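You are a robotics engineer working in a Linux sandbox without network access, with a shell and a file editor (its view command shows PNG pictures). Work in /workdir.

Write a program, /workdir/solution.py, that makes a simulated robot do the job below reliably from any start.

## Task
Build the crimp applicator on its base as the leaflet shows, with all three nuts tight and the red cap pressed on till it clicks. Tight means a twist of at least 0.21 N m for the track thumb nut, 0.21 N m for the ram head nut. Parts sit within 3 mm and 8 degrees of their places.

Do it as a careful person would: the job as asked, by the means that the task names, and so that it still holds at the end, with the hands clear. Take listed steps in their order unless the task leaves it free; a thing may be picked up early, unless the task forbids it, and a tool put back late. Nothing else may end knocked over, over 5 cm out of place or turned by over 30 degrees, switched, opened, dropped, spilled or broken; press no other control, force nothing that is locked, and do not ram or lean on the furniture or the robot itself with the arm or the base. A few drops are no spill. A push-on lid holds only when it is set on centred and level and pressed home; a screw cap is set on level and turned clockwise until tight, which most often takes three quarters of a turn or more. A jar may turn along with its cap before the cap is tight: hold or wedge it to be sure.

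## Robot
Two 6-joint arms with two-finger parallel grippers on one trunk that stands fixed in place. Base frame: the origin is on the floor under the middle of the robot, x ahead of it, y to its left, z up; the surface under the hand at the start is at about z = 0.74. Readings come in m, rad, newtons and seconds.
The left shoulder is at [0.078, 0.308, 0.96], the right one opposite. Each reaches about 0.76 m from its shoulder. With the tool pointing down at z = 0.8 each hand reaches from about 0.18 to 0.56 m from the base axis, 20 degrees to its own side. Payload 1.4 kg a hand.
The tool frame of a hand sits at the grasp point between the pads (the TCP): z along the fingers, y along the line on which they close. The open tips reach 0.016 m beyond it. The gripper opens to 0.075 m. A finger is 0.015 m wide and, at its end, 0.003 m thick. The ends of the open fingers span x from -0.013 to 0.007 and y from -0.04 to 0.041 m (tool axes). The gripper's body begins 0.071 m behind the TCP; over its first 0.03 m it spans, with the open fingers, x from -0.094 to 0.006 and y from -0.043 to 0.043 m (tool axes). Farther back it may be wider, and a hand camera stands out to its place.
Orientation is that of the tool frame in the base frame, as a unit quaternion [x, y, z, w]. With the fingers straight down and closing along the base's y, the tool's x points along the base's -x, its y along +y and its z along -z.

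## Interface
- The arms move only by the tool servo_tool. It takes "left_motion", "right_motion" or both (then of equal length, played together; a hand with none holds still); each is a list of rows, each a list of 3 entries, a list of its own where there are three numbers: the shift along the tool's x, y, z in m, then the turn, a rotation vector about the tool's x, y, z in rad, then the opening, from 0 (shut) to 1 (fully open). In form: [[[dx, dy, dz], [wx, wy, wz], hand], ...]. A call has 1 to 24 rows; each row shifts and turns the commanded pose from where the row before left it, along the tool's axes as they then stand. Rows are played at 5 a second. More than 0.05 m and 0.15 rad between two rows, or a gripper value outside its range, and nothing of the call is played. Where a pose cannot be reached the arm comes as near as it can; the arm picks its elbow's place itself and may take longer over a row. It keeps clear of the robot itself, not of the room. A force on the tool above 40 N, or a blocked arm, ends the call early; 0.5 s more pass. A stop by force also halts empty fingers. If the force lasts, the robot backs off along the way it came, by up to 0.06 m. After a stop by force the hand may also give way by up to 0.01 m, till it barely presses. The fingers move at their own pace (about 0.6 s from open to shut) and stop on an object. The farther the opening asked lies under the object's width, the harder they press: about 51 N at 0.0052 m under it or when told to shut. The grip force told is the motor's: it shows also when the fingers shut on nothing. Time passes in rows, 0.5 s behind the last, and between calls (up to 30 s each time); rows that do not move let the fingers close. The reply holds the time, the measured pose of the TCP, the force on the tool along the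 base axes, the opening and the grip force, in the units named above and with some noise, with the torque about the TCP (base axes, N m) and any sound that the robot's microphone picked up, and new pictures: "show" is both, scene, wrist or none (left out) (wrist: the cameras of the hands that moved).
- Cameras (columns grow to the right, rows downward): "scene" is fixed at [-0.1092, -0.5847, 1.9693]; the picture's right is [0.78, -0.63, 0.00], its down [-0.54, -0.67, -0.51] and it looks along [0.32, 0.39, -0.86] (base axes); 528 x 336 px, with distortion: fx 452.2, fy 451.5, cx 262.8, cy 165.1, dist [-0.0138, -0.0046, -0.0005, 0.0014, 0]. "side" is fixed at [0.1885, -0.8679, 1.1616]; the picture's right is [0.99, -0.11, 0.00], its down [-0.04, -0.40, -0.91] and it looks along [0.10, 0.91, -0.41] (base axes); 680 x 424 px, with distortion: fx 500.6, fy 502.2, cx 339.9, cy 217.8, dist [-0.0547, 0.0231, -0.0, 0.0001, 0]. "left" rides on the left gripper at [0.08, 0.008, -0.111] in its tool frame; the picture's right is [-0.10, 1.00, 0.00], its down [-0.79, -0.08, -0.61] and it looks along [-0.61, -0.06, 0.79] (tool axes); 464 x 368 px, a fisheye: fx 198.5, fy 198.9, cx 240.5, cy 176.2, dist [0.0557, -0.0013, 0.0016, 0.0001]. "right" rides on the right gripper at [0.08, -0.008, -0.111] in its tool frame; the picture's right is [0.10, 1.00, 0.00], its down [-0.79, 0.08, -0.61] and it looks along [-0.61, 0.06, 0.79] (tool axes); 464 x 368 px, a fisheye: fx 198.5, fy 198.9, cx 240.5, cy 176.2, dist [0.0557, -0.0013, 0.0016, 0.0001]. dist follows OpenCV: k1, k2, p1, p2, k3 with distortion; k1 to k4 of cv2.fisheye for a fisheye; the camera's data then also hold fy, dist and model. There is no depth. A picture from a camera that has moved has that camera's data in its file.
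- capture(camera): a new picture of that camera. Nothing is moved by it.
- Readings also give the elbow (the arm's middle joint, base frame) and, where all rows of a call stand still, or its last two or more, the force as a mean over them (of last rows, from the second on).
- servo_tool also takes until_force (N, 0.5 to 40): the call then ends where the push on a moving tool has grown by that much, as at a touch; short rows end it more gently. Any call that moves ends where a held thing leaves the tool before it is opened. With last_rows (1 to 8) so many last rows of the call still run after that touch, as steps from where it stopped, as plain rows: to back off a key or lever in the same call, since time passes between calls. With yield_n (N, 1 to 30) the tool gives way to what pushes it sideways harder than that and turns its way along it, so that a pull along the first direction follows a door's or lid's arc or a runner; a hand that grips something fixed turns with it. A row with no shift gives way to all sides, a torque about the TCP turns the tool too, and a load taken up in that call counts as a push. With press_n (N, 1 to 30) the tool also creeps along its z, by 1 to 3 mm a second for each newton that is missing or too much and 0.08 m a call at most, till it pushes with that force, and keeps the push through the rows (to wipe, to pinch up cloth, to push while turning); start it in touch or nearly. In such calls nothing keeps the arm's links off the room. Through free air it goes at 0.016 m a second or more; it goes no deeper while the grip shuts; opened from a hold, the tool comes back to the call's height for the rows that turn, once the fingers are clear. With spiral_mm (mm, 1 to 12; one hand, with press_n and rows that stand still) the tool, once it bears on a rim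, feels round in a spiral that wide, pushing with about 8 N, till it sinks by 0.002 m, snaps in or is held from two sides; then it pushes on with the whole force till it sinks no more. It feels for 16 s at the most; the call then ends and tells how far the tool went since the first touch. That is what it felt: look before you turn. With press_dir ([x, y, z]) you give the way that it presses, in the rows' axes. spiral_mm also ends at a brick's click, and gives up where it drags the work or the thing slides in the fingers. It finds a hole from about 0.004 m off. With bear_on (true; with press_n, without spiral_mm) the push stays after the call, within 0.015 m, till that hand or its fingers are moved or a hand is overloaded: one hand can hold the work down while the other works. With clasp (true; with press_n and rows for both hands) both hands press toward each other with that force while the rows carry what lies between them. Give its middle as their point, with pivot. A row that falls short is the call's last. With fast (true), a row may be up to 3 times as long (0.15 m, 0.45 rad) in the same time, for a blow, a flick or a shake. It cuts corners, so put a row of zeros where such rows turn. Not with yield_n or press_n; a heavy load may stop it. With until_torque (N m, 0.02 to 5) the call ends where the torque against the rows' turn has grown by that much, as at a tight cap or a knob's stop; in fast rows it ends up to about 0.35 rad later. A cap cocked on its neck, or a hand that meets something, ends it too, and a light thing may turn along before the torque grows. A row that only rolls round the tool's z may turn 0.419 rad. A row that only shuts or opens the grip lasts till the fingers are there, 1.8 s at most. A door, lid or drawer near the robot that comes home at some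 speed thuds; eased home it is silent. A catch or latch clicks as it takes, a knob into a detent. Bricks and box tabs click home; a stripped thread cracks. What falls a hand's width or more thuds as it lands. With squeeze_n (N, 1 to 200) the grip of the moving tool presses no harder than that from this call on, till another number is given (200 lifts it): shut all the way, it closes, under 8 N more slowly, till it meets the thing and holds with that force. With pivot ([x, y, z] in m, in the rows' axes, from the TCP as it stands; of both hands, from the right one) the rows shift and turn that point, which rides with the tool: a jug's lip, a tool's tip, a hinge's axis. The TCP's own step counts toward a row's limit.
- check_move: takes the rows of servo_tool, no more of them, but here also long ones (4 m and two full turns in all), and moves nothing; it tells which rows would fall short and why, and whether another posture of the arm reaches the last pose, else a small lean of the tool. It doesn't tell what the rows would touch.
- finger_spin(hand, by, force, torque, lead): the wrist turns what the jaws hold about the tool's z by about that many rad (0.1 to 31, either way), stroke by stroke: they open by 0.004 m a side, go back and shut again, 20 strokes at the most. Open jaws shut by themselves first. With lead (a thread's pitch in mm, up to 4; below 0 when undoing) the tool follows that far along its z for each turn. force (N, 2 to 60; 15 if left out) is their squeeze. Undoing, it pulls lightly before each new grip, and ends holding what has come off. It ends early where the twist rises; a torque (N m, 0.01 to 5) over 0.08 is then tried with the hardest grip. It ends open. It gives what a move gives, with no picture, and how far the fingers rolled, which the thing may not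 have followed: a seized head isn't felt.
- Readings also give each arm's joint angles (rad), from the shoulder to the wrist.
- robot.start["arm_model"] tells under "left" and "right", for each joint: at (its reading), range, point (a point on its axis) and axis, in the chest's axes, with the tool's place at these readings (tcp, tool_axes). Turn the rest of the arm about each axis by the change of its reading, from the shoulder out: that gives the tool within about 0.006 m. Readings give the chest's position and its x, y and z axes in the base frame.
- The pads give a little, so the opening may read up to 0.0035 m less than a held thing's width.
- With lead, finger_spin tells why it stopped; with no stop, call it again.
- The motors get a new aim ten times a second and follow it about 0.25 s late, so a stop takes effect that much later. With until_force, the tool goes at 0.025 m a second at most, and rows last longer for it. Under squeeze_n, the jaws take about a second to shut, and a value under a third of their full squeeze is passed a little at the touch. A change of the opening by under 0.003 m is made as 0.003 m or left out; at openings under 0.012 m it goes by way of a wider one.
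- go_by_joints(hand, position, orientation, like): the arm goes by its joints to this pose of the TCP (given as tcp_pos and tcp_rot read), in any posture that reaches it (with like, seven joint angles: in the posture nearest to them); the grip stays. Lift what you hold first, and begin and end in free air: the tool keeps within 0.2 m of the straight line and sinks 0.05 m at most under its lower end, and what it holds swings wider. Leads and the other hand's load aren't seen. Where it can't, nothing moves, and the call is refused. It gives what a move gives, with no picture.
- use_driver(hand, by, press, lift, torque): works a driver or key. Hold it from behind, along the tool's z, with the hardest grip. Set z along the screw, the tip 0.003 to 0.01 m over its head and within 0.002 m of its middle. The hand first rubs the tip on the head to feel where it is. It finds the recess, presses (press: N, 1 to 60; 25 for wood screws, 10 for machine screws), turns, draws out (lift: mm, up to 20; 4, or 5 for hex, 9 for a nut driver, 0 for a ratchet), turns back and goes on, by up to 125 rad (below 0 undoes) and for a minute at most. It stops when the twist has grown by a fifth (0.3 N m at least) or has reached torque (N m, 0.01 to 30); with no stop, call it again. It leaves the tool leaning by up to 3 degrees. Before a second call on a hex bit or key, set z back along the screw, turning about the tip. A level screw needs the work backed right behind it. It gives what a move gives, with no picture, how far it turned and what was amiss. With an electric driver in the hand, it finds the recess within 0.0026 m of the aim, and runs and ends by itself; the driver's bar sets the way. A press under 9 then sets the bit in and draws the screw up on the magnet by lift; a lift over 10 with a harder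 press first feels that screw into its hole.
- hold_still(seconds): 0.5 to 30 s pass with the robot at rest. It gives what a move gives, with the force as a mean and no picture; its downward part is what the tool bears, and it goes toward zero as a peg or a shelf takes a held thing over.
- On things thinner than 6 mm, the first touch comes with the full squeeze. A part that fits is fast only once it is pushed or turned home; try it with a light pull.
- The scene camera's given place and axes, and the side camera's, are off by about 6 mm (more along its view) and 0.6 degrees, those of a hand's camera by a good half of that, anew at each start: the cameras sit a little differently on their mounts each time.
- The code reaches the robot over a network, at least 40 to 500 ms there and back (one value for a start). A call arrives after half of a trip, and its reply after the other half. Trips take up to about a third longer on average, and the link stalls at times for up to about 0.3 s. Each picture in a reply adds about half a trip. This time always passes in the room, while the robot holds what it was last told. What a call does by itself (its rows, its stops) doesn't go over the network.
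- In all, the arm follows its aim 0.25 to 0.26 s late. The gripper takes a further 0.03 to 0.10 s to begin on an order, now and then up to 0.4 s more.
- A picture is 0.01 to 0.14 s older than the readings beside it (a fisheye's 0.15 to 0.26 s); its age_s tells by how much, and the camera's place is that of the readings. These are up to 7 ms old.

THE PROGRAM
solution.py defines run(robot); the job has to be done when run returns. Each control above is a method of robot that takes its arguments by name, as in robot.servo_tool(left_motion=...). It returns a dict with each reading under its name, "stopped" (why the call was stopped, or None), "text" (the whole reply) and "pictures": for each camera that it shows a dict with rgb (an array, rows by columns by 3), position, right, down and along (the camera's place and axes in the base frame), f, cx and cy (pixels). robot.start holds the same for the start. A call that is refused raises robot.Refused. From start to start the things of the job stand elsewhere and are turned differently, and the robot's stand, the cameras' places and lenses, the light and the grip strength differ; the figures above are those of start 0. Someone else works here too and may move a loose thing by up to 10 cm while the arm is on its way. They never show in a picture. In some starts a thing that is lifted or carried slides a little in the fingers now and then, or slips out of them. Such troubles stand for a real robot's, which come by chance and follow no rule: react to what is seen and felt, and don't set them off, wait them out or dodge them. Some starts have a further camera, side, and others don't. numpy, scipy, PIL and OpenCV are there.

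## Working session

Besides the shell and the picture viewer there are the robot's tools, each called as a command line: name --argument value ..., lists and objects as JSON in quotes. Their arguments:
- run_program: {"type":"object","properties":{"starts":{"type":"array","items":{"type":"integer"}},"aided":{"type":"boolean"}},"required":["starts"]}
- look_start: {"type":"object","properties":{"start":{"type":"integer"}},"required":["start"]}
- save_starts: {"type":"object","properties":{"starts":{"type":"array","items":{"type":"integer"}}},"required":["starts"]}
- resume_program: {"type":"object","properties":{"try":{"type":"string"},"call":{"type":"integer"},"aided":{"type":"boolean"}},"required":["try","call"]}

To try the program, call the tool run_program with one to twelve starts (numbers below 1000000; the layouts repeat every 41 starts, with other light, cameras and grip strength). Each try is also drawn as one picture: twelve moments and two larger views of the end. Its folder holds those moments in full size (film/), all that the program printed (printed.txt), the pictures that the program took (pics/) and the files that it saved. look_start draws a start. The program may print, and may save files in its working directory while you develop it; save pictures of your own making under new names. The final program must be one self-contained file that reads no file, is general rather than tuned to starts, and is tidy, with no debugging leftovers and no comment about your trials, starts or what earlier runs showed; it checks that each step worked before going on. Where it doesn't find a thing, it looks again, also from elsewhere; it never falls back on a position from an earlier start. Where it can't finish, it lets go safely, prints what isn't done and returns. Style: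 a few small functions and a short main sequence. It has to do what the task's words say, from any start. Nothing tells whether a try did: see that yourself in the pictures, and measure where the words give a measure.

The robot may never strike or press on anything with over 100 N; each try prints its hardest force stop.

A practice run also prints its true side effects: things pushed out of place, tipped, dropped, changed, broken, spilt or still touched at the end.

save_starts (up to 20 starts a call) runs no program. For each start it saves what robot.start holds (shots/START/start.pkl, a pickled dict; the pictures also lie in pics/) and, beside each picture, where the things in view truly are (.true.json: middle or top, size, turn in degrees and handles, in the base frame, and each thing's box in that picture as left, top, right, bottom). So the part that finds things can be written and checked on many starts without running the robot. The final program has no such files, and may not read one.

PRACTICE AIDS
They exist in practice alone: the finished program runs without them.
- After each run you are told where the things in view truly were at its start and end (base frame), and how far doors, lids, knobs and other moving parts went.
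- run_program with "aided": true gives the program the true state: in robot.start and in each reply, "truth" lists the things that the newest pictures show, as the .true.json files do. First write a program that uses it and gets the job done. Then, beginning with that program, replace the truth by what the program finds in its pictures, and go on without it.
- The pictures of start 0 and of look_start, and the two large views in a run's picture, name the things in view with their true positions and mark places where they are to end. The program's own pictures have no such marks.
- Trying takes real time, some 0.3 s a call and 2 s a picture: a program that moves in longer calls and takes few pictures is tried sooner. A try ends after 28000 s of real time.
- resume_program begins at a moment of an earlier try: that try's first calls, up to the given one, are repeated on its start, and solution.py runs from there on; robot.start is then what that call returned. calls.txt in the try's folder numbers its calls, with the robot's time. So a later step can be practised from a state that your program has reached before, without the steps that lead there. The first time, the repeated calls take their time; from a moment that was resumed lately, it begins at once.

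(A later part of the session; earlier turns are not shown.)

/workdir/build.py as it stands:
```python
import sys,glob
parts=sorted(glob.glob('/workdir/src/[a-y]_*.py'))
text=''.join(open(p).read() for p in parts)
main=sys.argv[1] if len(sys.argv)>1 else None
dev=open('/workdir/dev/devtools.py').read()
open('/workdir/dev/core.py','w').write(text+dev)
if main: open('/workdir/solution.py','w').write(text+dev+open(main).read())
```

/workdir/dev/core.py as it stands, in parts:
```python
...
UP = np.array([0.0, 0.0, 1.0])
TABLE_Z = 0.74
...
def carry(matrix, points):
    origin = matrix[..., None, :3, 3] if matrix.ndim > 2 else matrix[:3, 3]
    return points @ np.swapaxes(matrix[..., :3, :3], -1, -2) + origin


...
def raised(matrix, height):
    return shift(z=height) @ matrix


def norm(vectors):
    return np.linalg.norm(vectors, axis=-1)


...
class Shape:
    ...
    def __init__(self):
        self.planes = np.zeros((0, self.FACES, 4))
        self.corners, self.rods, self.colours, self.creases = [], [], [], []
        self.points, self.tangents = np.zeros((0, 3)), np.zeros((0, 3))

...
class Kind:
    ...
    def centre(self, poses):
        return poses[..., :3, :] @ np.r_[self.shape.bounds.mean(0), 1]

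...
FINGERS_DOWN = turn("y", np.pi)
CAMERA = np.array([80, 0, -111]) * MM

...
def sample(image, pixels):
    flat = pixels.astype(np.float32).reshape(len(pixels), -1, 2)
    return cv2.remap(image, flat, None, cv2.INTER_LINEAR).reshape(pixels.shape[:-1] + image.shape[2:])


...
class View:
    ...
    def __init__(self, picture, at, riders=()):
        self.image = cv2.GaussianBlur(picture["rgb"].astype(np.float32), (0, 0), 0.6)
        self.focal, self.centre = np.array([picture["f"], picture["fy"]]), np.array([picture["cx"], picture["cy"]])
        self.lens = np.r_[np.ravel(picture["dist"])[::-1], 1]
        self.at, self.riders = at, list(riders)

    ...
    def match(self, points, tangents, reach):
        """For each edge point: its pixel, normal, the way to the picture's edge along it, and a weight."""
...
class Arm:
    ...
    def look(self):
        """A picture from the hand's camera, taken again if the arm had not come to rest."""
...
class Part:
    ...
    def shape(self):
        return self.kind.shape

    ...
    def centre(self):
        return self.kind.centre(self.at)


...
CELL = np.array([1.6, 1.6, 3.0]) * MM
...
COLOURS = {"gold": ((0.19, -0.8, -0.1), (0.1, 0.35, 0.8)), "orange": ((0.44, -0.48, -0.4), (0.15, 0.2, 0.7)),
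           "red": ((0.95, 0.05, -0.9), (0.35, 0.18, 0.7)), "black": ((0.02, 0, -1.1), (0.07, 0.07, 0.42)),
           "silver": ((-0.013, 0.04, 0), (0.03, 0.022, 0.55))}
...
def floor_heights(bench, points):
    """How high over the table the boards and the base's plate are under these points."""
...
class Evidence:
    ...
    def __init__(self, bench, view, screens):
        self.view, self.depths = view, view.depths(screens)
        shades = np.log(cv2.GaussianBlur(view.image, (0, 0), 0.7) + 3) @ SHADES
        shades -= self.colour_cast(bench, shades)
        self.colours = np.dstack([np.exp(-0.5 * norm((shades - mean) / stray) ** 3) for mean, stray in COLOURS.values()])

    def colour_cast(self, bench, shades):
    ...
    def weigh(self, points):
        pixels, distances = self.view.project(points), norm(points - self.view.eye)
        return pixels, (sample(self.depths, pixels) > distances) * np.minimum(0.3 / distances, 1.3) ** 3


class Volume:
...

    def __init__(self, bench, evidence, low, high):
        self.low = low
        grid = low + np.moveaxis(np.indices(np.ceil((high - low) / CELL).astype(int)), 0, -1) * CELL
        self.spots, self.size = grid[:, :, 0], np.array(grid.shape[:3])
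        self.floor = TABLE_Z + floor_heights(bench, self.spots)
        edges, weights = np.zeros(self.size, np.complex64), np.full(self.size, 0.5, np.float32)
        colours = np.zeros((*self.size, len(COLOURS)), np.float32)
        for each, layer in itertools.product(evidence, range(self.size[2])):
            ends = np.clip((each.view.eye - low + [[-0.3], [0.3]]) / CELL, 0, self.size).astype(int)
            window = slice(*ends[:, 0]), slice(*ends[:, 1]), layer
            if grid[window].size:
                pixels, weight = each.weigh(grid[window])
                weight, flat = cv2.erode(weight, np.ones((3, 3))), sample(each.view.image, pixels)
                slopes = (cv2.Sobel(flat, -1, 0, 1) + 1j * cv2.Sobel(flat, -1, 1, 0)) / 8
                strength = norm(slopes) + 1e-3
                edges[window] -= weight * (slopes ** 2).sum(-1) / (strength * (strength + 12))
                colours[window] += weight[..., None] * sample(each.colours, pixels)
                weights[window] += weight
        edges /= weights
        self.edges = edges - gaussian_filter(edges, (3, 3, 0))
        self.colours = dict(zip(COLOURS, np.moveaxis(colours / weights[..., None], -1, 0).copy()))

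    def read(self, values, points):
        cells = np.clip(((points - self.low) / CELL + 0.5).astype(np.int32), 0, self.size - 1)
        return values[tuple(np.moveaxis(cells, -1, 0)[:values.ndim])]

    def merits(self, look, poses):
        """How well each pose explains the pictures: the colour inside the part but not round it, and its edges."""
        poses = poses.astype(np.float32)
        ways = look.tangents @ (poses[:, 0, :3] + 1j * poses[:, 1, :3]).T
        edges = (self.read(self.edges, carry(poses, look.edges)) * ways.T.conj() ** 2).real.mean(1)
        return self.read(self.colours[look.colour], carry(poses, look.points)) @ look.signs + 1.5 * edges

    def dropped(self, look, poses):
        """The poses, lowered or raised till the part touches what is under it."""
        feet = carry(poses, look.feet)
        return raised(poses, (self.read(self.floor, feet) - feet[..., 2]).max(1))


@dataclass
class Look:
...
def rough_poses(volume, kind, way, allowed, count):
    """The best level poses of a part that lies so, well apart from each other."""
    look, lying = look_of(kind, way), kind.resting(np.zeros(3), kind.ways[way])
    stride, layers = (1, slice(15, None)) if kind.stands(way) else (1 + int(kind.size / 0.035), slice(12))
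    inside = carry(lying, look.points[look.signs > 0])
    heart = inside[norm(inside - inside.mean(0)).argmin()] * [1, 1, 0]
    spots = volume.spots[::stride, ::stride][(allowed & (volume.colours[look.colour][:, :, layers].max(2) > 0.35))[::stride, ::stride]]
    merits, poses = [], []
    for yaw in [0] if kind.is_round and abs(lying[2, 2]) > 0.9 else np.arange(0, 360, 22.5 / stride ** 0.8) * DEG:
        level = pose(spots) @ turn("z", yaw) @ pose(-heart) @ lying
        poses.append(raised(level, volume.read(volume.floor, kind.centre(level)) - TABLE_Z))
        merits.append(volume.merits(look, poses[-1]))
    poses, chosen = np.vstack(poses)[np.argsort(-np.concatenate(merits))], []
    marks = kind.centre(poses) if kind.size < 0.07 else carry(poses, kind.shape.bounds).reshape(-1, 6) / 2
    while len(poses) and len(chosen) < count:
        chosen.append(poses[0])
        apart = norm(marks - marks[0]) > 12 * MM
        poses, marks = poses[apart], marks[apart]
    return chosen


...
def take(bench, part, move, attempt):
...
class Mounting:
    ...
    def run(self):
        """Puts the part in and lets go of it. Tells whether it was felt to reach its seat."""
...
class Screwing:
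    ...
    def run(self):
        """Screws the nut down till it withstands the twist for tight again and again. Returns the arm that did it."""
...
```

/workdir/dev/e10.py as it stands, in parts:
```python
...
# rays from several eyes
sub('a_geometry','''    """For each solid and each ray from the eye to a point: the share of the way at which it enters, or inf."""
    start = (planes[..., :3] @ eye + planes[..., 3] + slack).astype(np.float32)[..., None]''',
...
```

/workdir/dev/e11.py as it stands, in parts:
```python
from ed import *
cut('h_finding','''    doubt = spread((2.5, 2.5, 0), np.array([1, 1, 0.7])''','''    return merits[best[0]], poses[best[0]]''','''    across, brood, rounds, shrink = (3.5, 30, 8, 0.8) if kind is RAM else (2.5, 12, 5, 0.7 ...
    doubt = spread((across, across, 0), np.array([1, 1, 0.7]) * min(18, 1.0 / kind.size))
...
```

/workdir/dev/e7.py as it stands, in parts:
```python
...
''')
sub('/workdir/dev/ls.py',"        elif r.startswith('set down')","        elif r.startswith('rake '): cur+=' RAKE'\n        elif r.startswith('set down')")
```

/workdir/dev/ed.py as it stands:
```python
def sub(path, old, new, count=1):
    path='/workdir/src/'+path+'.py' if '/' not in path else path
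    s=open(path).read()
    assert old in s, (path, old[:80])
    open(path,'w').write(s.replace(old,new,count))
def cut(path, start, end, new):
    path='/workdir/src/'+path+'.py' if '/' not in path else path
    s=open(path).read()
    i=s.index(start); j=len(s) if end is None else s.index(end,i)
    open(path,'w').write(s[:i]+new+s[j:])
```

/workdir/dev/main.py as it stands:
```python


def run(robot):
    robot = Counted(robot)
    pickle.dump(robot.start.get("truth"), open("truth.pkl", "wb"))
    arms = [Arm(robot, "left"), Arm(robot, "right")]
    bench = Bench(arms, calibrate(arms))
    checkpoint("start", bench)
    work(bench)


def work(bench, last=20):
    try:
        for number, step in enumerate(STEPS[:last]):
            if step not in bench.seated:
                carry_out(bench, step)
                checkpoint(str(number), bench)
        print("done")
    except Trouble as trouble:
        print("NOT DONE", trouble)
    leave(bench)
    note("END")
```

run_program --starts '[71,74,15,34,40,32,18,25]' --aided true

```text
start 71: the program did not end by itself; ended at 193 s after 80 calls; force stops 0; side effects: none; picture: runs/046_start71/film.png
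truly, at the start (base frame, m): applicator base middle [0.585, -0.03, 0.778], turned -90.0 degrees; track spacer middle [0.391, 0.209, 0.752], turned 65.0 degrees; drag washer middle [0.495, 0.21, 0.752], turned -90.0 degrees; track spacer middle [0.447, 0.098, 0.75], turned 4.0 degrees; drag washer middle [0.568, 0.344, 0.752], turned 107.0 degrees; feed track middle [0.44, 0.305, 0.753], turned -90.0 degrees; strip guide middle [0.51, 0.305, 0.752], turned -90.0 degrees; pivot bush middle [0.63, 0.174, 0.754], turned -171.0 degrees; feed lever middle [0.531, 0.387, 0.75], turned 179.0 degrees; applicator ram middle [0.586, -0.225, 0.8], turned -90.0 degrees; wire anvil middle [0.412, -0.191, 0.761], turned 33.0 degrees; wire crimper middle [0.627, -0.315, 0.779], turned -90.0 degrees; insulation anvil middle [0.378, -0.432, 0.753], turned -110.0 degrees; insulation crimper middle [0.627, -0.385, 0.779], turned -90.0 degrees; wire dial middle [0.497, -0.181, 0.753], turned -32.0 degrees; insulation dial middle [0.482, -0.299, 0.753], turned 116.0 degrees
truly, at the end (base frame, m): applicator base middle [0.585, -0.03, 0.778], turned -90.0 degrees; track spacer middle [0.391, 0.209, 0.752], turned 65.0 degrees; drag washer middle [0.495, 0.21, 0.752], turned -90.0 degrees; track spacer middle [0.447, 0.098, 0.75], turned 4.0 degrees; drag washer middle [0.568, 0.344, 0.752], turned 107.0 degrees; feed track middle [0.44, 0.305, 0.753], turned -90.0 degrees; strip guide middle [0.51, 0.305, 0.752], turned -90.0 degrees; pivot bush middle [0.63, 0.174, 0.754], turned -171.0 degrees; feed lever middle [0.531, 0.387, 0.75], turned 179.0 degrees; applicator ram middle [0.586, -0.225, 0.8], turned -90.0 degrees; wire anvil middle [0.412, -0.191, 0.761], turned 33.0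 degrees; wire crimper middle [0.627, -0.315, 0.779], turned -90.0 degrees; insulation anvil middle [0.378, -0.432, 0.753], turned -110.0 degrees; insulation crimper middle [0.627, -0.385, 0.779], turned -90.0 degrees; wire dial middle [0.497, -0.181, 0.753], turned -32.0 degrees; insulation dial middle [0.482, -0.299, 0.753], turned 116.0 degrees

start 74: the program ran to its end; ended at 2048 s after 841 calls; force stops 0; side effects: none; picture: runs/046_start74/film.png
truly, at the start (base frame, m): applicator base middle [0.535, 0.02, 0.778], turned -90.0 degrees; track spacer middle [0.341, 0.25, 0.752], turned -158.0 degrees; drag washer middle [0.445, 0.26, 0.752], turned -90.0 degrees; track spacer middle [0.553, 0.15, 0.75], turned 6.0 degrees; drag washer middle [0.547, 0.437, 0.749], turned -33.0 degrees; feed track middle [0.342, 0.343, 0.752], turned 124.0 degrees; strip guide middle [0.46, 0.355, 0.752], turned -90.0 degrees; pivot bush middle [0.664, 0.095, 0.746], turned 163.0 degrees; feed lever middle [0.597, 0.322, 0.753], turned -119.0 degrees; applicator ram middle [0.469, -0.189, 0.761], turned -166.0 degrees; wire anvil middle [0.455, -0.249, 0.761], turned -136.0 degrees; wire crimper middle [0.577, -0.265, 0.779], turned -90.0 degrees; insulation anvil middle [0.471, -0.332, 0.761], turned 102.0 degrees; insulation crimper middle [0.577, -0.335, 0.779], turned -90.0 degrees; wire dial middle [0.346, -0.173, 0.752], turned -139.0 degrees; insulation dial middle [0.366, -0.26, 0.753], turned 133.0 degrees
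truly, at the end (base frame, m): applicator base middle [0.535, 0.02, 0.778], turned -90.0 degrees; drag washer middle [0.52, 0.1, 0.794], turned -76.0 degrees; track spacer middle [0.52, 0.1, 0.766], turned 165.0 degrees; drag washer middle [0.52, 0.04, 0.794], turned 124.0 degrees; feed track middle [0.52, 0.059, 0.779], turned -90.0 degrees; strip guide middle [0.52, 0.07, 0.786], turned -91.0 degrees; pivot bush middle [0.572, 0.09, 0.764], turned 155.0 degrees; feed lever middle [0.571, 0.063, 0.775], turned -90.0 degrees; applicator ram middle [0.54, -0.03, 0.824], turned -90.0 degrees; wire anvil middle [0.532, -0.03, 0.773], turned 91.0 degrees; wire crimper middle [0.532, -0.03, 0.826], turned -90.0 degrees; insulation anvil middle [0.51, -0.03, 0.773], turned -90.0 degrees; insulation crimper middle [0.509, -0.03, 0.826], turned -90.0 degrees; wire dial middle [0.566, -0.03, 0.847], turned -5.0 degrees; insulation dial middle [0.566, -0.029, 0.857], turned -51.0 degrees; finger guard middle [0.487, -0.03, 0.793], turned 90.0 degrees
done

start 15: the program ran to its end; ended at 2439 s after 915 calls; force stops 0; side effects: none; picture: runs/046_start15/film.png
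truly, at the start (base frame, m): applicator base middle [0.585, 0.02, 0.778], turned -90.0 degrees; track spacer middle [0.387, 0.354, 0.748], turned 52.0 degrees; drag washer middle [0.495, 0.26, 0.752], turned -90.0 degrees; track spacer middle [0.417, 0.176, 0.756], turned -17.0 degrees; drag washer middle [0.498, 0.22, 0.752], turned 47.0 degrees; feed track middle [0.44, 0.355, 0.753], turned -90.0 degrees; strip guide middle [0.51, 0.355, 0.752], turned -90.0 degrees; pivot bush middle [0.738, 0.089, 0.746], turned 162.0 degrees; feed lever middle [0.609, 0.392, 0.753], turned -142.0 degrees; applicator ram middle [0.586, -0.175, 0.8], turned -90.0 degrees; wire anvil middle [0.434, -0.212, 0.761], turned 26.0 degrees; wire crimper middle [0.627, -0.265, 0.779], turned -90.0 degrees; insulation anvil middle [0.476, -0.415, 0.749], turned 69.0 degrees; insulation crimper middle [0.627, -0.335, 0.779], turned -90.0 degrees; wire dial middle [0.471, -0.155, 0.753], turned -121.0 degrees; insulation dial middle [0.493, -0.228, 0.753], turned 67.0 degrees
truly, at the end (base frame, m): applicator base middle [0.585, 0.02, 0.778], turned -90.0 degrees; track spacer middle [0.569, 0.1, 0.766], turned 59.0 degrees; drag washer middle [0.57, 0.039, 0.794], turned 94.0 degrees; track spacer middle [0.57, 0.039, 0.766], turned -76.0 degrees; drag washer middle [0.57, 0.1, 0.794], turned -126.0 degrees; feed track middle [0.569, 0.059, 0.779], turned -90.0 degrees; strip guide middle [0.57, 0.07, 0.786], turned 90.0 degrees; pivot bush middle [0.62, 0.09, 0.764], turned 119.0 degrees; feed lever middle [0.621, 0.062, 0.775], turned -91.0 degrees; applicator ram middle [0.59, -0.03, 0.824], turned -91.0 degrees; wire anvil middle [0.582, -0.03, 0.773], turned 90.0 degrees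; wire crimper middle [0.582, -0.029, 0.827], turned -91.0 degrees; insulation anvil middle [0.56, -0.03, 0.773], turned 90.0 degrees; insulation crimper middle [0.56, -0.029, 0.826], turned -91.0 degrees; wire dial middle [0.616, -0.03, 0.847], turned -167.0 degrees; insulation dial middle [0.616, -0.03, 0.857], turned 121.0 degrees
pivot bush: the pivot bush has moved
feed track: the left arm can't go straight there
thumb nut: the thumb nut is not between the fingers
done

start 34: the simulator could not run this start; take another

start 40: the program ran to its end; ended at 1664 s after 521 calls; force stops 0; side effects: none; picture: runs/046_start40/film.png
truly, at the start (base frame, m): applicator base middle [0.579, -0.015, 0.778], turned -91.0 degrees; track spacer middle [0.389, 0.206, 0.748], turned 91.0 degrees; drag washer middle [0.495, 0.21, 0.752], turned -90.0 degrees; track spacer middle [0.572, 0.328, 0.756], turned -32.0 degrees; drag washer middle [0.495, 0.15, 0.752], turned -90.0 degrees; feed track middle [0.44, 0.305, 0.753], turned -90.0 degrees; strip guide middle [0.51, 0.305, 0.752], turned -90.0 degrees; pivot bush middle [0.709, 0.081, 0.746], turned -138.0 degrees; feed lever middle [0.654, 0.273, 0.753], turned -37.0 degrees; applicator ram middle [0.586, -0.225, 0.8], turned -90.0 degrees; wire anvil middle [0.434, -0.273, 0.761], turned -128.0 degrees; wire crimper middle [0.627, -0.315, 0.779], turned -90.0 degrees; insulation anvil middle [0.409, -0.459, 0.753], turned -140.0 degrees; insulation crimper middle [0.627, -0.385, 0.779], turned -90.0 degrees; wire dial middle [0.486, -0.184, 0.753], turned -119.0 degrees; insulation dial middle [0.483, -0.274, 0.753], turned 26.0 degrees
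truly, at the end (base frame, m): applicator base middle [0.579, -0.015, 0.778], turned -91.0 degrees; track spacer middle [0.389, 0.206, 0.748], turned 91.0 degrees; drag washer middle [0.495, 0.21, 0.752], turned -90.0 degrees; track spacer middle [0.572, 0.328, 0.756], turned -32.0 degrees; drag washer middle [0.495, 0.15, 0.752], turned -90.0 degrees; feed track middle [0.44, 0.305, 0.753], turned -90.0 degrees; strip guide middle [0.51, 0.305, 0.752], turned -90.0 degrees; pivot bush middle [0.601, 0.113, 0.752], turned -4.0 degrees; feed lever middle [0.654, 0.273, 0.753], turned -37.0 degrees; applicator ram middle [0.586, -0.225, 0.8], turned -90.0 degrees; wire anvil middle [0.434, -0.273, 0.761], turned -128.0 degrees; wire crimper middle [0.627, -0.315, 0.779], turned -90.0 degrees; insulation anvil middle [0.409, -0.459, 0.753], turned -140.0 degrees; insulation crimper middle [0.627, -0.385, 0.779], turned -90.0 degrees; wire dial middle [0.486, -0.184, 0.753], turned -119.0 degrees; insulation dial middle [0.483, -0.274, 0.753], turned 26.0 degrees
pivot bush: the pivot bush has moved
pivot bush: the left arm was stopped
pivot bush: no grasp takes the pivot bush to its place
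pivot bush: no grasp takes the pivot bush to its place
pivot bush: no grasp takes the pivot bush to its place
pivot bush: no grasp takes the pivot bush to its place
pivot bush: no grasp takes the pivot bush to its place
pivot bush: no grasp takes the pivot bush to its place
pivot bush: no grasp takes the pivot bush to its place
pivot bush: no grasp takes the pivot bush to its place
pivot bush: no grasp takes the pivot bush to its place
pivot bush: no grasp takes the pivot bush to its place
pivot bush: no grasp takes the pivot bush to its place
pivot bush: no grasp takes the pivot bush to its place
NOT DONE gave up on the pivot bush

start 32: the program ran to its end; ended at 2076 s after 737 calls; force stops 0; side effects: none; picture: runs/046_start32/film.png
truly, at the start (base frame, m): applicator base middle [0.535, 0.02, 0.778], turned -90.0 degrees; track spacer middle [0.352, 0.248, 0.756], turned -98.0 degrees; drag washer middle [0.445, 0.26, 0.752], turned -90.0 degrees; track spacer middle [0.398, 0.214, 0.756], turned -157.0 degrees; drag washer middle [0.578, 0.301, 0.752], turned 6.0 degrees; feed track middle [0.36, 0.36, 0.753], turned -83.0 degrees; strip guide middle [0.46, 0.355, 0.752], turned -90.0 degrees; pivot bush middle [0.577, 0.26, 0.754], turned -90.0 degrees; feed lever middle [0.545, 0.398, 0.753], turned -14.0 degrees; applicator ram middle [0.536, -0.175, 0.8], turned -90.0 degrees; wire anvil middle [0.453, -0.264, 0.761], turned -176.0 degrees; wire crimper middle [0.577, -0.265, 0.779], turned -90.0 degrees; insulation anvil middle [0.528, -0.327, 0.761], turned 120.0 degrees; insulation crimper middle [0.577, -0.335, 0.779], turned -90.0 degrees; wire dial middle [0.37, -0.145, 0.753], turned -102.0 degrees; insulation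 dial middle [0.48, -0.121, 0.75], turned -132.0 degrees
truly, at the end (base frame, m): applicator base middle [0.535, 0.02, 0.778], turned -90.0 degrees; track spacer middle [0.52, 0.04, 0.766], turned -146.0 degrees; drag washer middle [0.52, 0.1, 0.794], turned -84.0 degrees; track spacer middle [0.519, 0.1, 0.766], turned -141.0 degrees; drag washer middle [0.519, 0.04, 0.794], turned 131.0 degrees; feed track middle [0.519, 0.06, 0.779], turned -90.0 degrees; strip guide middle [0.519, 0.071, 0.786], turned -90.0 degrees; pivot bush middle [0.57, 0.09, 0.764], turned -95.0 degrees; feed lever middle [0.57, 0.063, 0.775], turned -90.0 degrees; applicator ram middle [0.54, -0.029, 0.824], turned -91.0 degrees; wire anvil middle [0.532, -0.03, 0.773], turned -90.0 degrees; wire crimper middle [0.531, -0.029, 0.827], turned -91.0 degrees; insulation anvil middle [0.51, -0.03, 0.773], turned -90.0 degrees; insulation crimper middle [0.509, -0.029, 0.826], turned -90.0 degrees; wire dial middle [0.566, -0.029, 0.847], turned -46.0 degrees; insulation dial middle [0.566, -0.029, 0.857], turned -128.0 degrees
strip guide: the strip guide has moved
done

start 18: the program did not end by itself; ended at 183 s after 82 calls; force stops 0; side effects: none; picture: runs/046_start18/film.png
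truly, at the start (base frame, m): applicator base middle [0.535, -0.03, 0.778], turned -90.0 degrees; track spacer middle [0.323, 0.284, 0.75], turned 95.0 degrees; drag washer middle [0.438, 0.211, 0.752], turned -90.0 degrees; track spacer middle [0.568, 0.267, 0.756], turned -104.0 degrees; drag washer middle [0.436, 0.131, 0.752], turned -177.0 degrees; feed track middle [0.383, 0.306, 0.753], turned -90.0 degrees; strip guide middle [0.453, 0.306, 0.752], turned -90.0 degrees; pivot bush middle [0.637, 0.022, 0.746], turned -111.0 degrees; feed lever middle [0.53, 0.361, 0.753], turned -93.0 degrees; applicator ram middle [0.536, -0.225, 0.8], turned -90.0 degrees; wire anvil middle [0.491, -0.184, 0.761], turned 103.0 degrees; wire crimper middle [0.577, -0.315, 0.779], turned -90.0 degrees; insulation anvil middle [0.387, -0.465, 0.749], turned 88.0 degrees; insulation crimper middle [0.577, -0.385, 0.779], turned -90.0 degrees; wire dial middle [0.418, -0.244, 0.753], turned -75.0 degrees; insulation dial middle [0.408, -0.313, 0.753], turned -62.0 degrees
truly, at the end (base frame, m): applicator base middle [0.535, -0.03, 0.778], turned -90.0 degrees; track spacer middle [0.323, 0.284, 0.75], turned 95.0 degrees; drag washer middle [0.438, 0.211, 0.752], turned -90.0 degrees; track spacer middle [0.568, 0.267, 0.756], turned -104.0 degrees; drag washer middle [0.436, 0.131, 0.752], turned -177.0 degrees; feed track middle [0.383, 0.306, 0.753], turned -90.0 degrees; strip guide middle [0.453, 0.306, 0.752], turned -90.0 degrees; pivot bush middle [0.637, 0.022, 0.746], turned -111.0 degrees; feed lever middle [0.53, 0.361, 0.753], turned -93.0 degrees; applicator ram middle [0.536, -0.225, 0.8], turned -90.0 degrees; wire anvil middle [0.491, -0.184, 0.761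], turned 103.0 degrees; wire crimper middle [0.577, -0.315, 0.779], turned -90.0 degrees; insulation anvil middle [0.387, -0.465, 0.749], turned 88.0 degrees; insulation crimper middle [0.577, -0.385, 0.779], turned -90.0 degrees; wire dial middle [0.418, -0.244, 0.753], turned -75.0 degrees; insulation dial middle [0.408, -0.313, 0.753], turned -62.0 degrees

start 25: the simulator could not run this start; take another
```

```bash
cd /workdir; cat > dev/lt.py <<'EOF'
import sys,subprocess,re
# only the steps that were not plain sailing
for l in subprocess.run(['python','/workdir/dev/ls.py',sys.argv[1]],capture_output=True,text=True).stdout.split('\n'):
    l=re.sub(r' (h\.\d*|E\d+|B0\.\d+|~)(?= |$)','',l)
    l=re.sub(r'( p(?= |$))+',lambda m:' p%d'%(len(m[0])//2),l)
    n=sum(map(int,re.findall(r' p(\d+)',l)))
    if '!!' in l or '=====' in l or 'END' in l or n>8 or 'TOUCH' in l or 'RAKE' in l or l.count(' s0')>1 or re.match(r'\d+ \d+\.[1-9]',l) or l.count(' L')>3 or l.count('DOWN')>1: print(l)
EOF
python dev/lt.py 046
```

```text
===== 046_start15
97 0.0 pivot bush: ex.71/.88 RAKE hv.54/.88 ex.71/.86 !!the pivot bush has moved
737 0.1 pivot bush: ex.67/.88 pl7.7[L] hv.62/.79 p1 L0.1 s0.49/0.25
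915 2.0 insulation anvil: ex.46/.76 pl16.6[RL] hv.39/.61 DOWN ex.44/.75 pl11.9[L] hv.48/.64 p1 s0.41/0.54 s0.61/0.22
1242 7.0 feed track: ex.35/.71 pl3.3[L] hv.47/.79 p1 !!the left arm can't go straight there
1277 7.1 feed track: DOWN ex.57/.82 pl3.3[L] hv.51/.82 p1 L-3.3 s0.59/0.33
1466 11.0 thumb nut: ex.53/.83 pl1.8[L] hv.56/.88 p1 d0.1 p1 d0.0 p1 screwl,75,t22 S5.81/0 <stopped in row 7 (left hand): the held thing left t> !!the thumb nut is not between the fingers
1699 11.1 thumb nut: screwl,75,t22 S6.16/3 s0.46/0.22
2703 END
===== 046_start18
===== 046_start25
===== 046_start32
1035 8.0 strip guide: ex.70/.84 !!the strip guide has moved
1043 8.1 strip guide: ex.71/.90 pl6.3[L] hv.63/.77 p1 L-1.6 s0.57/0.42
2201 END
===== 046_start34
===== 046_start40
91 0.0 pivot bush: ex.61/.81 RAKE hv.59/.84 ex.65/.80 !!the pivot bush has moved
766 0.1 pivot bush: ex.59/.82 RAKE hv.54/.84 ex.64/.82 pl10.9[L] hv.49/.74 <stopped in row 6 (left hand): the held thing left t> !!the left arm was stopped
952 0.2 pivot bush: ex.40/.61 RAKE hv.39/.62 ex.48/.71 RAKE hv.43/.70 ex.43/.66 !!no grasp takes the pivot bush to its place
1091 0.3 pivot bush: ex.39/.63 !!no grasp takes the pivot bush to its place
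1215 0.4 pivot bush: ex.40/.65 !!no grasp takes the pivot bush to its place
1224 0.5 pivot bush: ex.40/.63 RAKE hv.4/.72 ex.40/.71 !!no grasp takes the pivot bush to its place
1254 0.6 pivot bush: ex.41/.72 !!no grasp takes the pivot bush to its place
1384 0.7 pivot bush: ex.40/.62 !!no grasp takes the pivot bush to its place
1393 0.8 pivot bush: ex.42/.70 !!no grasp takes the pivot bush to its place
1400 0.9 pivot bush: ex.44/.71 !!no grasp takes the pivot bush to its place
1524 0.10 pivot bush: ex.37/.62 !!no grasp takes the pivot bush to its place
1533 0.11 pivot bush: ex.43/.72 !!no grasp takes the pivot bush to its place
1541 0.12 pivot bush: ex.44/.71 !!no grasp takes the pivot bush to its place
1668 0.13 pivot bush: ex.39/.62 !!no grasp takes the pivot bush to its place
1682 END
===== 046_start71
===== 046_start74
87 0.0 pivot bush: ex.66/.88 pl6.2[L] hv.62/.83 p9 L-0.4 s0.53/0.24
1069 7.0 feed track: ex.43/.73 pl2.1[L] hv.56/.86 p5 d0.3 p4 d-0.3 p9 d0.4 p1 d0.4 p1 d-0.0 p1 L-2.2 s0.62/0.42
1853 17.0 insulation dial: ex.65/.89 pl5.2[R] hv.59/.90 p1 L-1.2 s0.53/0.68 s0.35/0.12
2271 END
```

```bash
cd /workdir; free -m; cat /sys/fs/cgroup/memory.max /sys/fs/cgroup/memory.peak 2>/dev/null; cat /sys/fs/cgroup/memory.events 2>/dev/null; dmesg 2>/dev/null | tail -5; nproc; for s in 71 18 34 25; do echo == $s; tail -n 2 runs/046_start$s/log.txt | cut -c1-160; cat runs/046_start$s/printed.txt 2>/dev/null | tail -3; done; du -sh runs; df -h /workdir | tail -1
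```

```text
               total        used        free      shared  buff/cache   available
Mem:            3984         294        3760          13         107        3690
Swap:              0           0           0
2
== 71
 104 board 0.6807833116377058 [-2.5   0.68 -0.04 -0.   -0.01  0.17]
 121 board 0.4477735401787466 [ 0.11 -2.35 -0.   -0.01 -0.01 -0.1 ]
== 18
 109 board 0.69046990710844 [-7.65  3.13  0.02  0.   -0.    0.36]
 126 board 0.4532086790986649 [ 0.22 -2.53  0.03 -0.01  0.   -0.01]
== 34
 107 board 0.6220720308194655 [-0.56  0.58 -0.03 -0.01 -0.01 -0.02]
 123 board 0.436096075424514 [ 0.22 -0.49  0.   -0.   -0.01  0.02]
== 25
 107 board 0.6359791476676393 [-1.61  1.57 -0.    0.01 -0.01  0.11]
 124 board 0.5032647300336194 [ 0.37  0.7  -0.   -0.04 -0.01 -0.09]
3.0G	runs
/dev/vda        252G  4.7G   77G   6% /
```

```bash
cd /workdir; cat > dev/e12.py <<'EOF'
from ed import *
sub('h_finding','''        self.colours = np.dstack([np.exp(-0.5 * norm((shades - mean) / stray) ** 3) for mean, stray in COLOURS.values()])
''','''        likenesses = [np.exp(-0.5 * norm((shades - mean) / stray) ** 3) for mean, stray in COLOURS.values()]
        self.colours = np.rint(255 * np.dstack(likenesses)).astype(np.uint8)
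''')
cut('h_finding','''    def __init__(self, bench, evidence, low, high):''','''    def dropped(self''','''    def __init__(self, bench, evidence, low, high):
        self.low, size = low, np.ceil((high - low) / CELL).astype(int)
        self.spots = low + np.moveaxis(np.indices((*size[:2], 1)), 0, -1)[:, :, 0] * CELL
        self.floor = TABLE_Z + floor_heights(bench, self.spots)
        self.edges, colours = np.zeros(size, np.complex64), np.zeros((len(COLOURS), *size), np.uint8)
        for layer in range(size[2]):
            self.edges[..., layer], colours[..., layer] = self.layer(evidence, self.spots + layer * CELL * UP)
        self.colours = dict(zip(COLOURS, colours))

    def layer(self, evidence, points):
        edges, weights = np.zeros(points.shape[:2], np.complex64), np.full(points.shape[:2], 0.5, np.float32)
        colours = np.zeros((*points.shape[:2], len(COLOURS)), np.float32)
        for each in evidence:
            ends = np.maximum((each.view.eye - self.low + [[-0.3], [0.3]]) / CELL, 0).astype(int)
            window = slice(*ends[:, 0]), slice(*ends[:, 1])
            if points[window].size:
                pixels, weight = each.weigh(points[window])
                weight, flat = cv2.erode(weight.astype(np.float32), np.ones((3, 3))), sample(each.view.image, pixels)
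                slopes = (cv2.Sobel(flat, -1, 0, 1) + 1j * cv2.Sobel(flat, -1, 1, 0)) / 8
                strength = norm(slopes) + 1e-3
                edges[window] -= weight * (slopes ** 2).sum(-1) / (strength * (strength + 12))
                colours[window] += weight[..., None] * sample(each.colours, pixels)
                weights[window] += weight
        edges /= weights
        return edges - gaussian_filter(edges, 3), np.rint(np.moveaxis(colours, -1, 0) / weights)

    def read(self, values, points):
        index = 0
        for axis, (size, low, cell) in enumerate(zip(values.shape, self.low.tolist(), CELL.tolist())):
            index = index * size + np.clip(((points[..., axis] - low) / cell + 0.5).astype(np.int32), 0, size - 1)
        return values.take(index)

    def merits(self, look, poses):
        """How well each pose explains the pictures: the colour inside the part but not round it, and its edges."""
        merits = []
        for some in np.array_split(poses.astype(np.float32), 1 + len(poses) // 1000):
            ways = (some[:, 0, :3] - 1j * some[:, 1, :3]) @ look.tangents.T
            edges = (self.read(self.edges, carry(some, look.edges)) * ways ** 2).real.mean(1)
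            merits.append(self.read(self.colours[look.colour], carry(some, look.points)) @ look.signs / 255 + 1.5 * edges)
        return np.concatenate(merits)

''')
sub('h_finding','''    spots = volume.spots[::stride, ::stride][(allowed & (volume.colours[look.colour][:, :, layers].max(2) > 0.35))[::stride, ::stride]]
''','''    coloured = allowed & (volume.colours[look.colour][:, :, layers].max(2) > 90)
    spots = volume.spots[::stride, ::stride][coloured[::stride, ::stride]]
''')
sub('h_finding','''        poses.append(raised(level, volume.read(volume.floor, kind.centre(level)) - TABLE_Z))
        merits.append(volume.merits(look, poses[-1]))
''','''        level = raised(level, volume.read(volume.floor, kind.centre(level)) - TABLE_Z)
        worths = volume.merits(look, level)
        best = np.argsort(-worths)[:800]
        poses.append(level[best])
        merits.append(worths[best])
''')
sub('a_geometry','''    return np.linalg.norm(vectors, axis=-1)''','''    return np.sqrt(np.einsum("...i,...i", vectors, np.conj(vectors)).real)''')
sub('c_hand','CAMERA = ','CAMERA = ')
EOF
cd dev && python e12.py && cd .. && python build.py dev/main.py && OMP_NUM_THREADS=1 python dev/t40.py | cut -c1-200 | grep -v "^$" | head -24; grep -n "STEP 0 pivot bush attempt 1" -A36 runs/046_start40/log.txt | cut -c1-170 | grep -v "choices\|board\|search"; ls runs/046_start40/*.png
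```

```text
rss 12 peak 12
libs rss 91 peak 90
core rss 108 peak 108
lookouts 44412 rss 170 peak 233 8.793747901916504
views rss 172 peak 233
postures rss 195 peak 233 0.07576394081115723
boards rss 200 peak 233 1.2725250720977783
tall rss 210 peak 233 2.4190657138824463
all rss 274 peak 308 14.403902053833008
  27 parts pivot bush 0.84 [40,239] t5 | wire anvil 0.83 [-82,-285] t3 | insulation anvil 0.58 [-4,-344] t17 | feed lever 0.96 [8,377] t0 | track spacer 1.06 [-138,194] t7 | track spacer 1.01 [-185,22
wide rss 230 peak 308 7.892141103744507
         3069837 function calls (3068492 primitive calls) in 24.711 seconds
   Ordered by: internal time
   List reduced from 375 to 12 due to restriction <12>
   ncalls  tottime  percall  cumtime  percall filename:lineno(function)
    27140    3.269    0.000    3.317    0.000 /workdir/dev/core.py:64(carry)
   136360    2.696    0.000    2.696    0.000 {method 'reduce' of 'numpy.ufunc' objects}
     2547    2.618    0.001    2.892    0.001 /workdir/dev/core.py:623(project)
     7599    2.345    0.000    2.345    0.000 {remap}
      284    2.205    0.008   12.034    0.042 /workdir/dev/core.py:1365(layer)
     7935    1.252    0.000    2.713    0.000 /workdir/dev/core.py:1382(read)
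    49900    1.016    0.000    1.016    0.000 {built-in method numpy._core._multiarray_umath.c_einsum}
     7977    0.751    0.000    0.751    0.000 {method 'take' of 'numpy.ndarray' objects}
       42    0.722    0.017    2.106    0.050 /workdir/dev/core.py:1334(__init__)
31: 766 STEP 0 pivot bush attempt 1
35- 856 parts pivot bush 0.84 [125,102] t9 | wire anvil 0.85 [-139,-262] t0 | insulation anvil 0.78 [-159,-452] t11 | feed lever 0.71 [71,291] t0 | track spacer 1.16 [-19
36- 905 parts insulation crimper 0.48 [73,-372] t20
38- 916   examined pivot bush 0.59 like 0.82 171 moved 1.9 True TRUTH d [  6.2 -17.6  -0.4] tilt 0/0
39- 916 rake left [-25.98  15.     0.  ] tilt [48. 34.]
40- 921   hover 0.54 like 0.84 85 [-0.42  0.08  0.71  0.1  -0.08  0.04]
42- 937   examined pivot bush 0.64 like 0.82 171 moved 14.2 True TRUTH d [  6.4 -17.9  -0.4] tilt 0/0
43- 937 plan pivot bush share 0.0 lean 0 10.9 [('left', 0, 0, 135.0, 0, [0.62, 0.04, 0.76], [0.0, 0.0, 1.0])]
44- 942   hover 0.49 like 0.74 79 [-0.76 -1.16  0.64 -0.01 -0.09  0.01]
45- 944    reach [-3.5  -0.5  -1.72  0.23 -0.03 -0.13] [ 1.5 -0.3  0.6]
46- 945    reach [-0.87 -0.6  -1.1  -0.23 -0.11 -0.  ] [1.8 0.1 0.6]
47- 946   shut [-1.24 -0.72 -1.14 -0.31 -0.1   0.01] width 23.6 of 24.6
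48- 948   slid? 0.27/0.57 0.42/0.70 [ 1.41 -0.11 -1.45  0.15  8.79 -0.42]
49- 948   held 0.42 like 0.70 57 [ 1.41 -0.11 -1.45  0.15  8.79 -0.42]
50- 950   lifted [-1.98  1.1  27.15  0.2   0.75 -0.02] [ 0.9  0.9 -1.2] w 23.6
51- 951 stopped: stopped in row 6 (left hand): the held thing left the tool; the commanded pose is now the measured one []
52- 952 TROUBLE the left arm was stopped
53- 952 STEP 0 pivot bush attempt 2
57-1037 parts wire anvil 0.85 [-139,-263] t0 | insulation anvil 0.46 [-170,-421] t114 | feed lever 0.67 [72,290] t0 | track spacer 1.18 [-196,219] t3 | track spacer 0.88 
59-1053   examined pivot bush 0.40 like 0.61 144 moved 1.6 True TRUTH d [  4.7 -16.6   0.3] tilt 90/90
60-1053 rake left [15.   25.98  0.  ] tilt [32. 32.]
61-1059   hover 0.39 like 0.62 85 [-0.63 -0.12  0.36  0.07  0.    0.05]
63-1071   examined pivot bush 0.48 like 0.71 154 moved 24.1 True TRUTH d [  5.9 -17.7   0.3] tilt 90/90
64-1072 rake left [ 0. 30.  0.] tilt [36. 36.]
65-1077   hover 0.43 like 0.70 85 [-1.43  0.38 -0.16  0.1  -0.02  0.64]
67-1091   examined pivot bush 0.43 like 0.66 154 moved 13.6 True TRUTH d [  6.9 -19.2   0.3] tilt 90/90
--
116:1524 STEP 0 pivot bush attempt 10
118-1533   examined pivot bush 0.37 like 0.62 170 moved 1.5 True TRUTH d [  4.6 -14.3   0.3] tilt 90/90
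119-1533 TROUBLE no grasp takes the pivot bush to its place
120:1533 STEP 0 pivot bush attempt 11
122-1540   examined pivot bush 0.43 like 0.72 153 moved 1.5 True TRUTH d [  6.  -13.7   0.5] tilt 90/90
123-1541 TROUBLE no grasp takes the pivot bush to its place
124:1541 STEP 0 pivot bush attempt 12
128-1616 parts wire anvil 0.87 [-139,-262] t0 | insulation anvil 0.77 [-160,-452] t10 | feed lever 0.69 [72,290] t0 | track spacer 1.14 [-195,219] t1 | track spacer 0.89 
129-1657 parts insulation crimper 0.46 [73,-371] t20
131-1668   examined pivot bush 0.44 like 0.71 154 moved 1.5 True TRUTH d [  6.1 -14.3   0.2] tilt 90/90
132-1668 TROUBLE no grasp takes the pivot bush to its place
133:1668 STEP 0 pivot bush attempt 13
135-1677   examined pivot bush 0.39 like 0.62 170 moved 2.0 True TRUTH d [  4.1 -14.4   0.6] tilt 90/90
136-1679 TROUBLE no grasp takes the pivot bush to its place
137-1682 END
runs/046_start40/film.png
runs/046_start40/sheet0.png
runs/046_start40/sheet1.png
```

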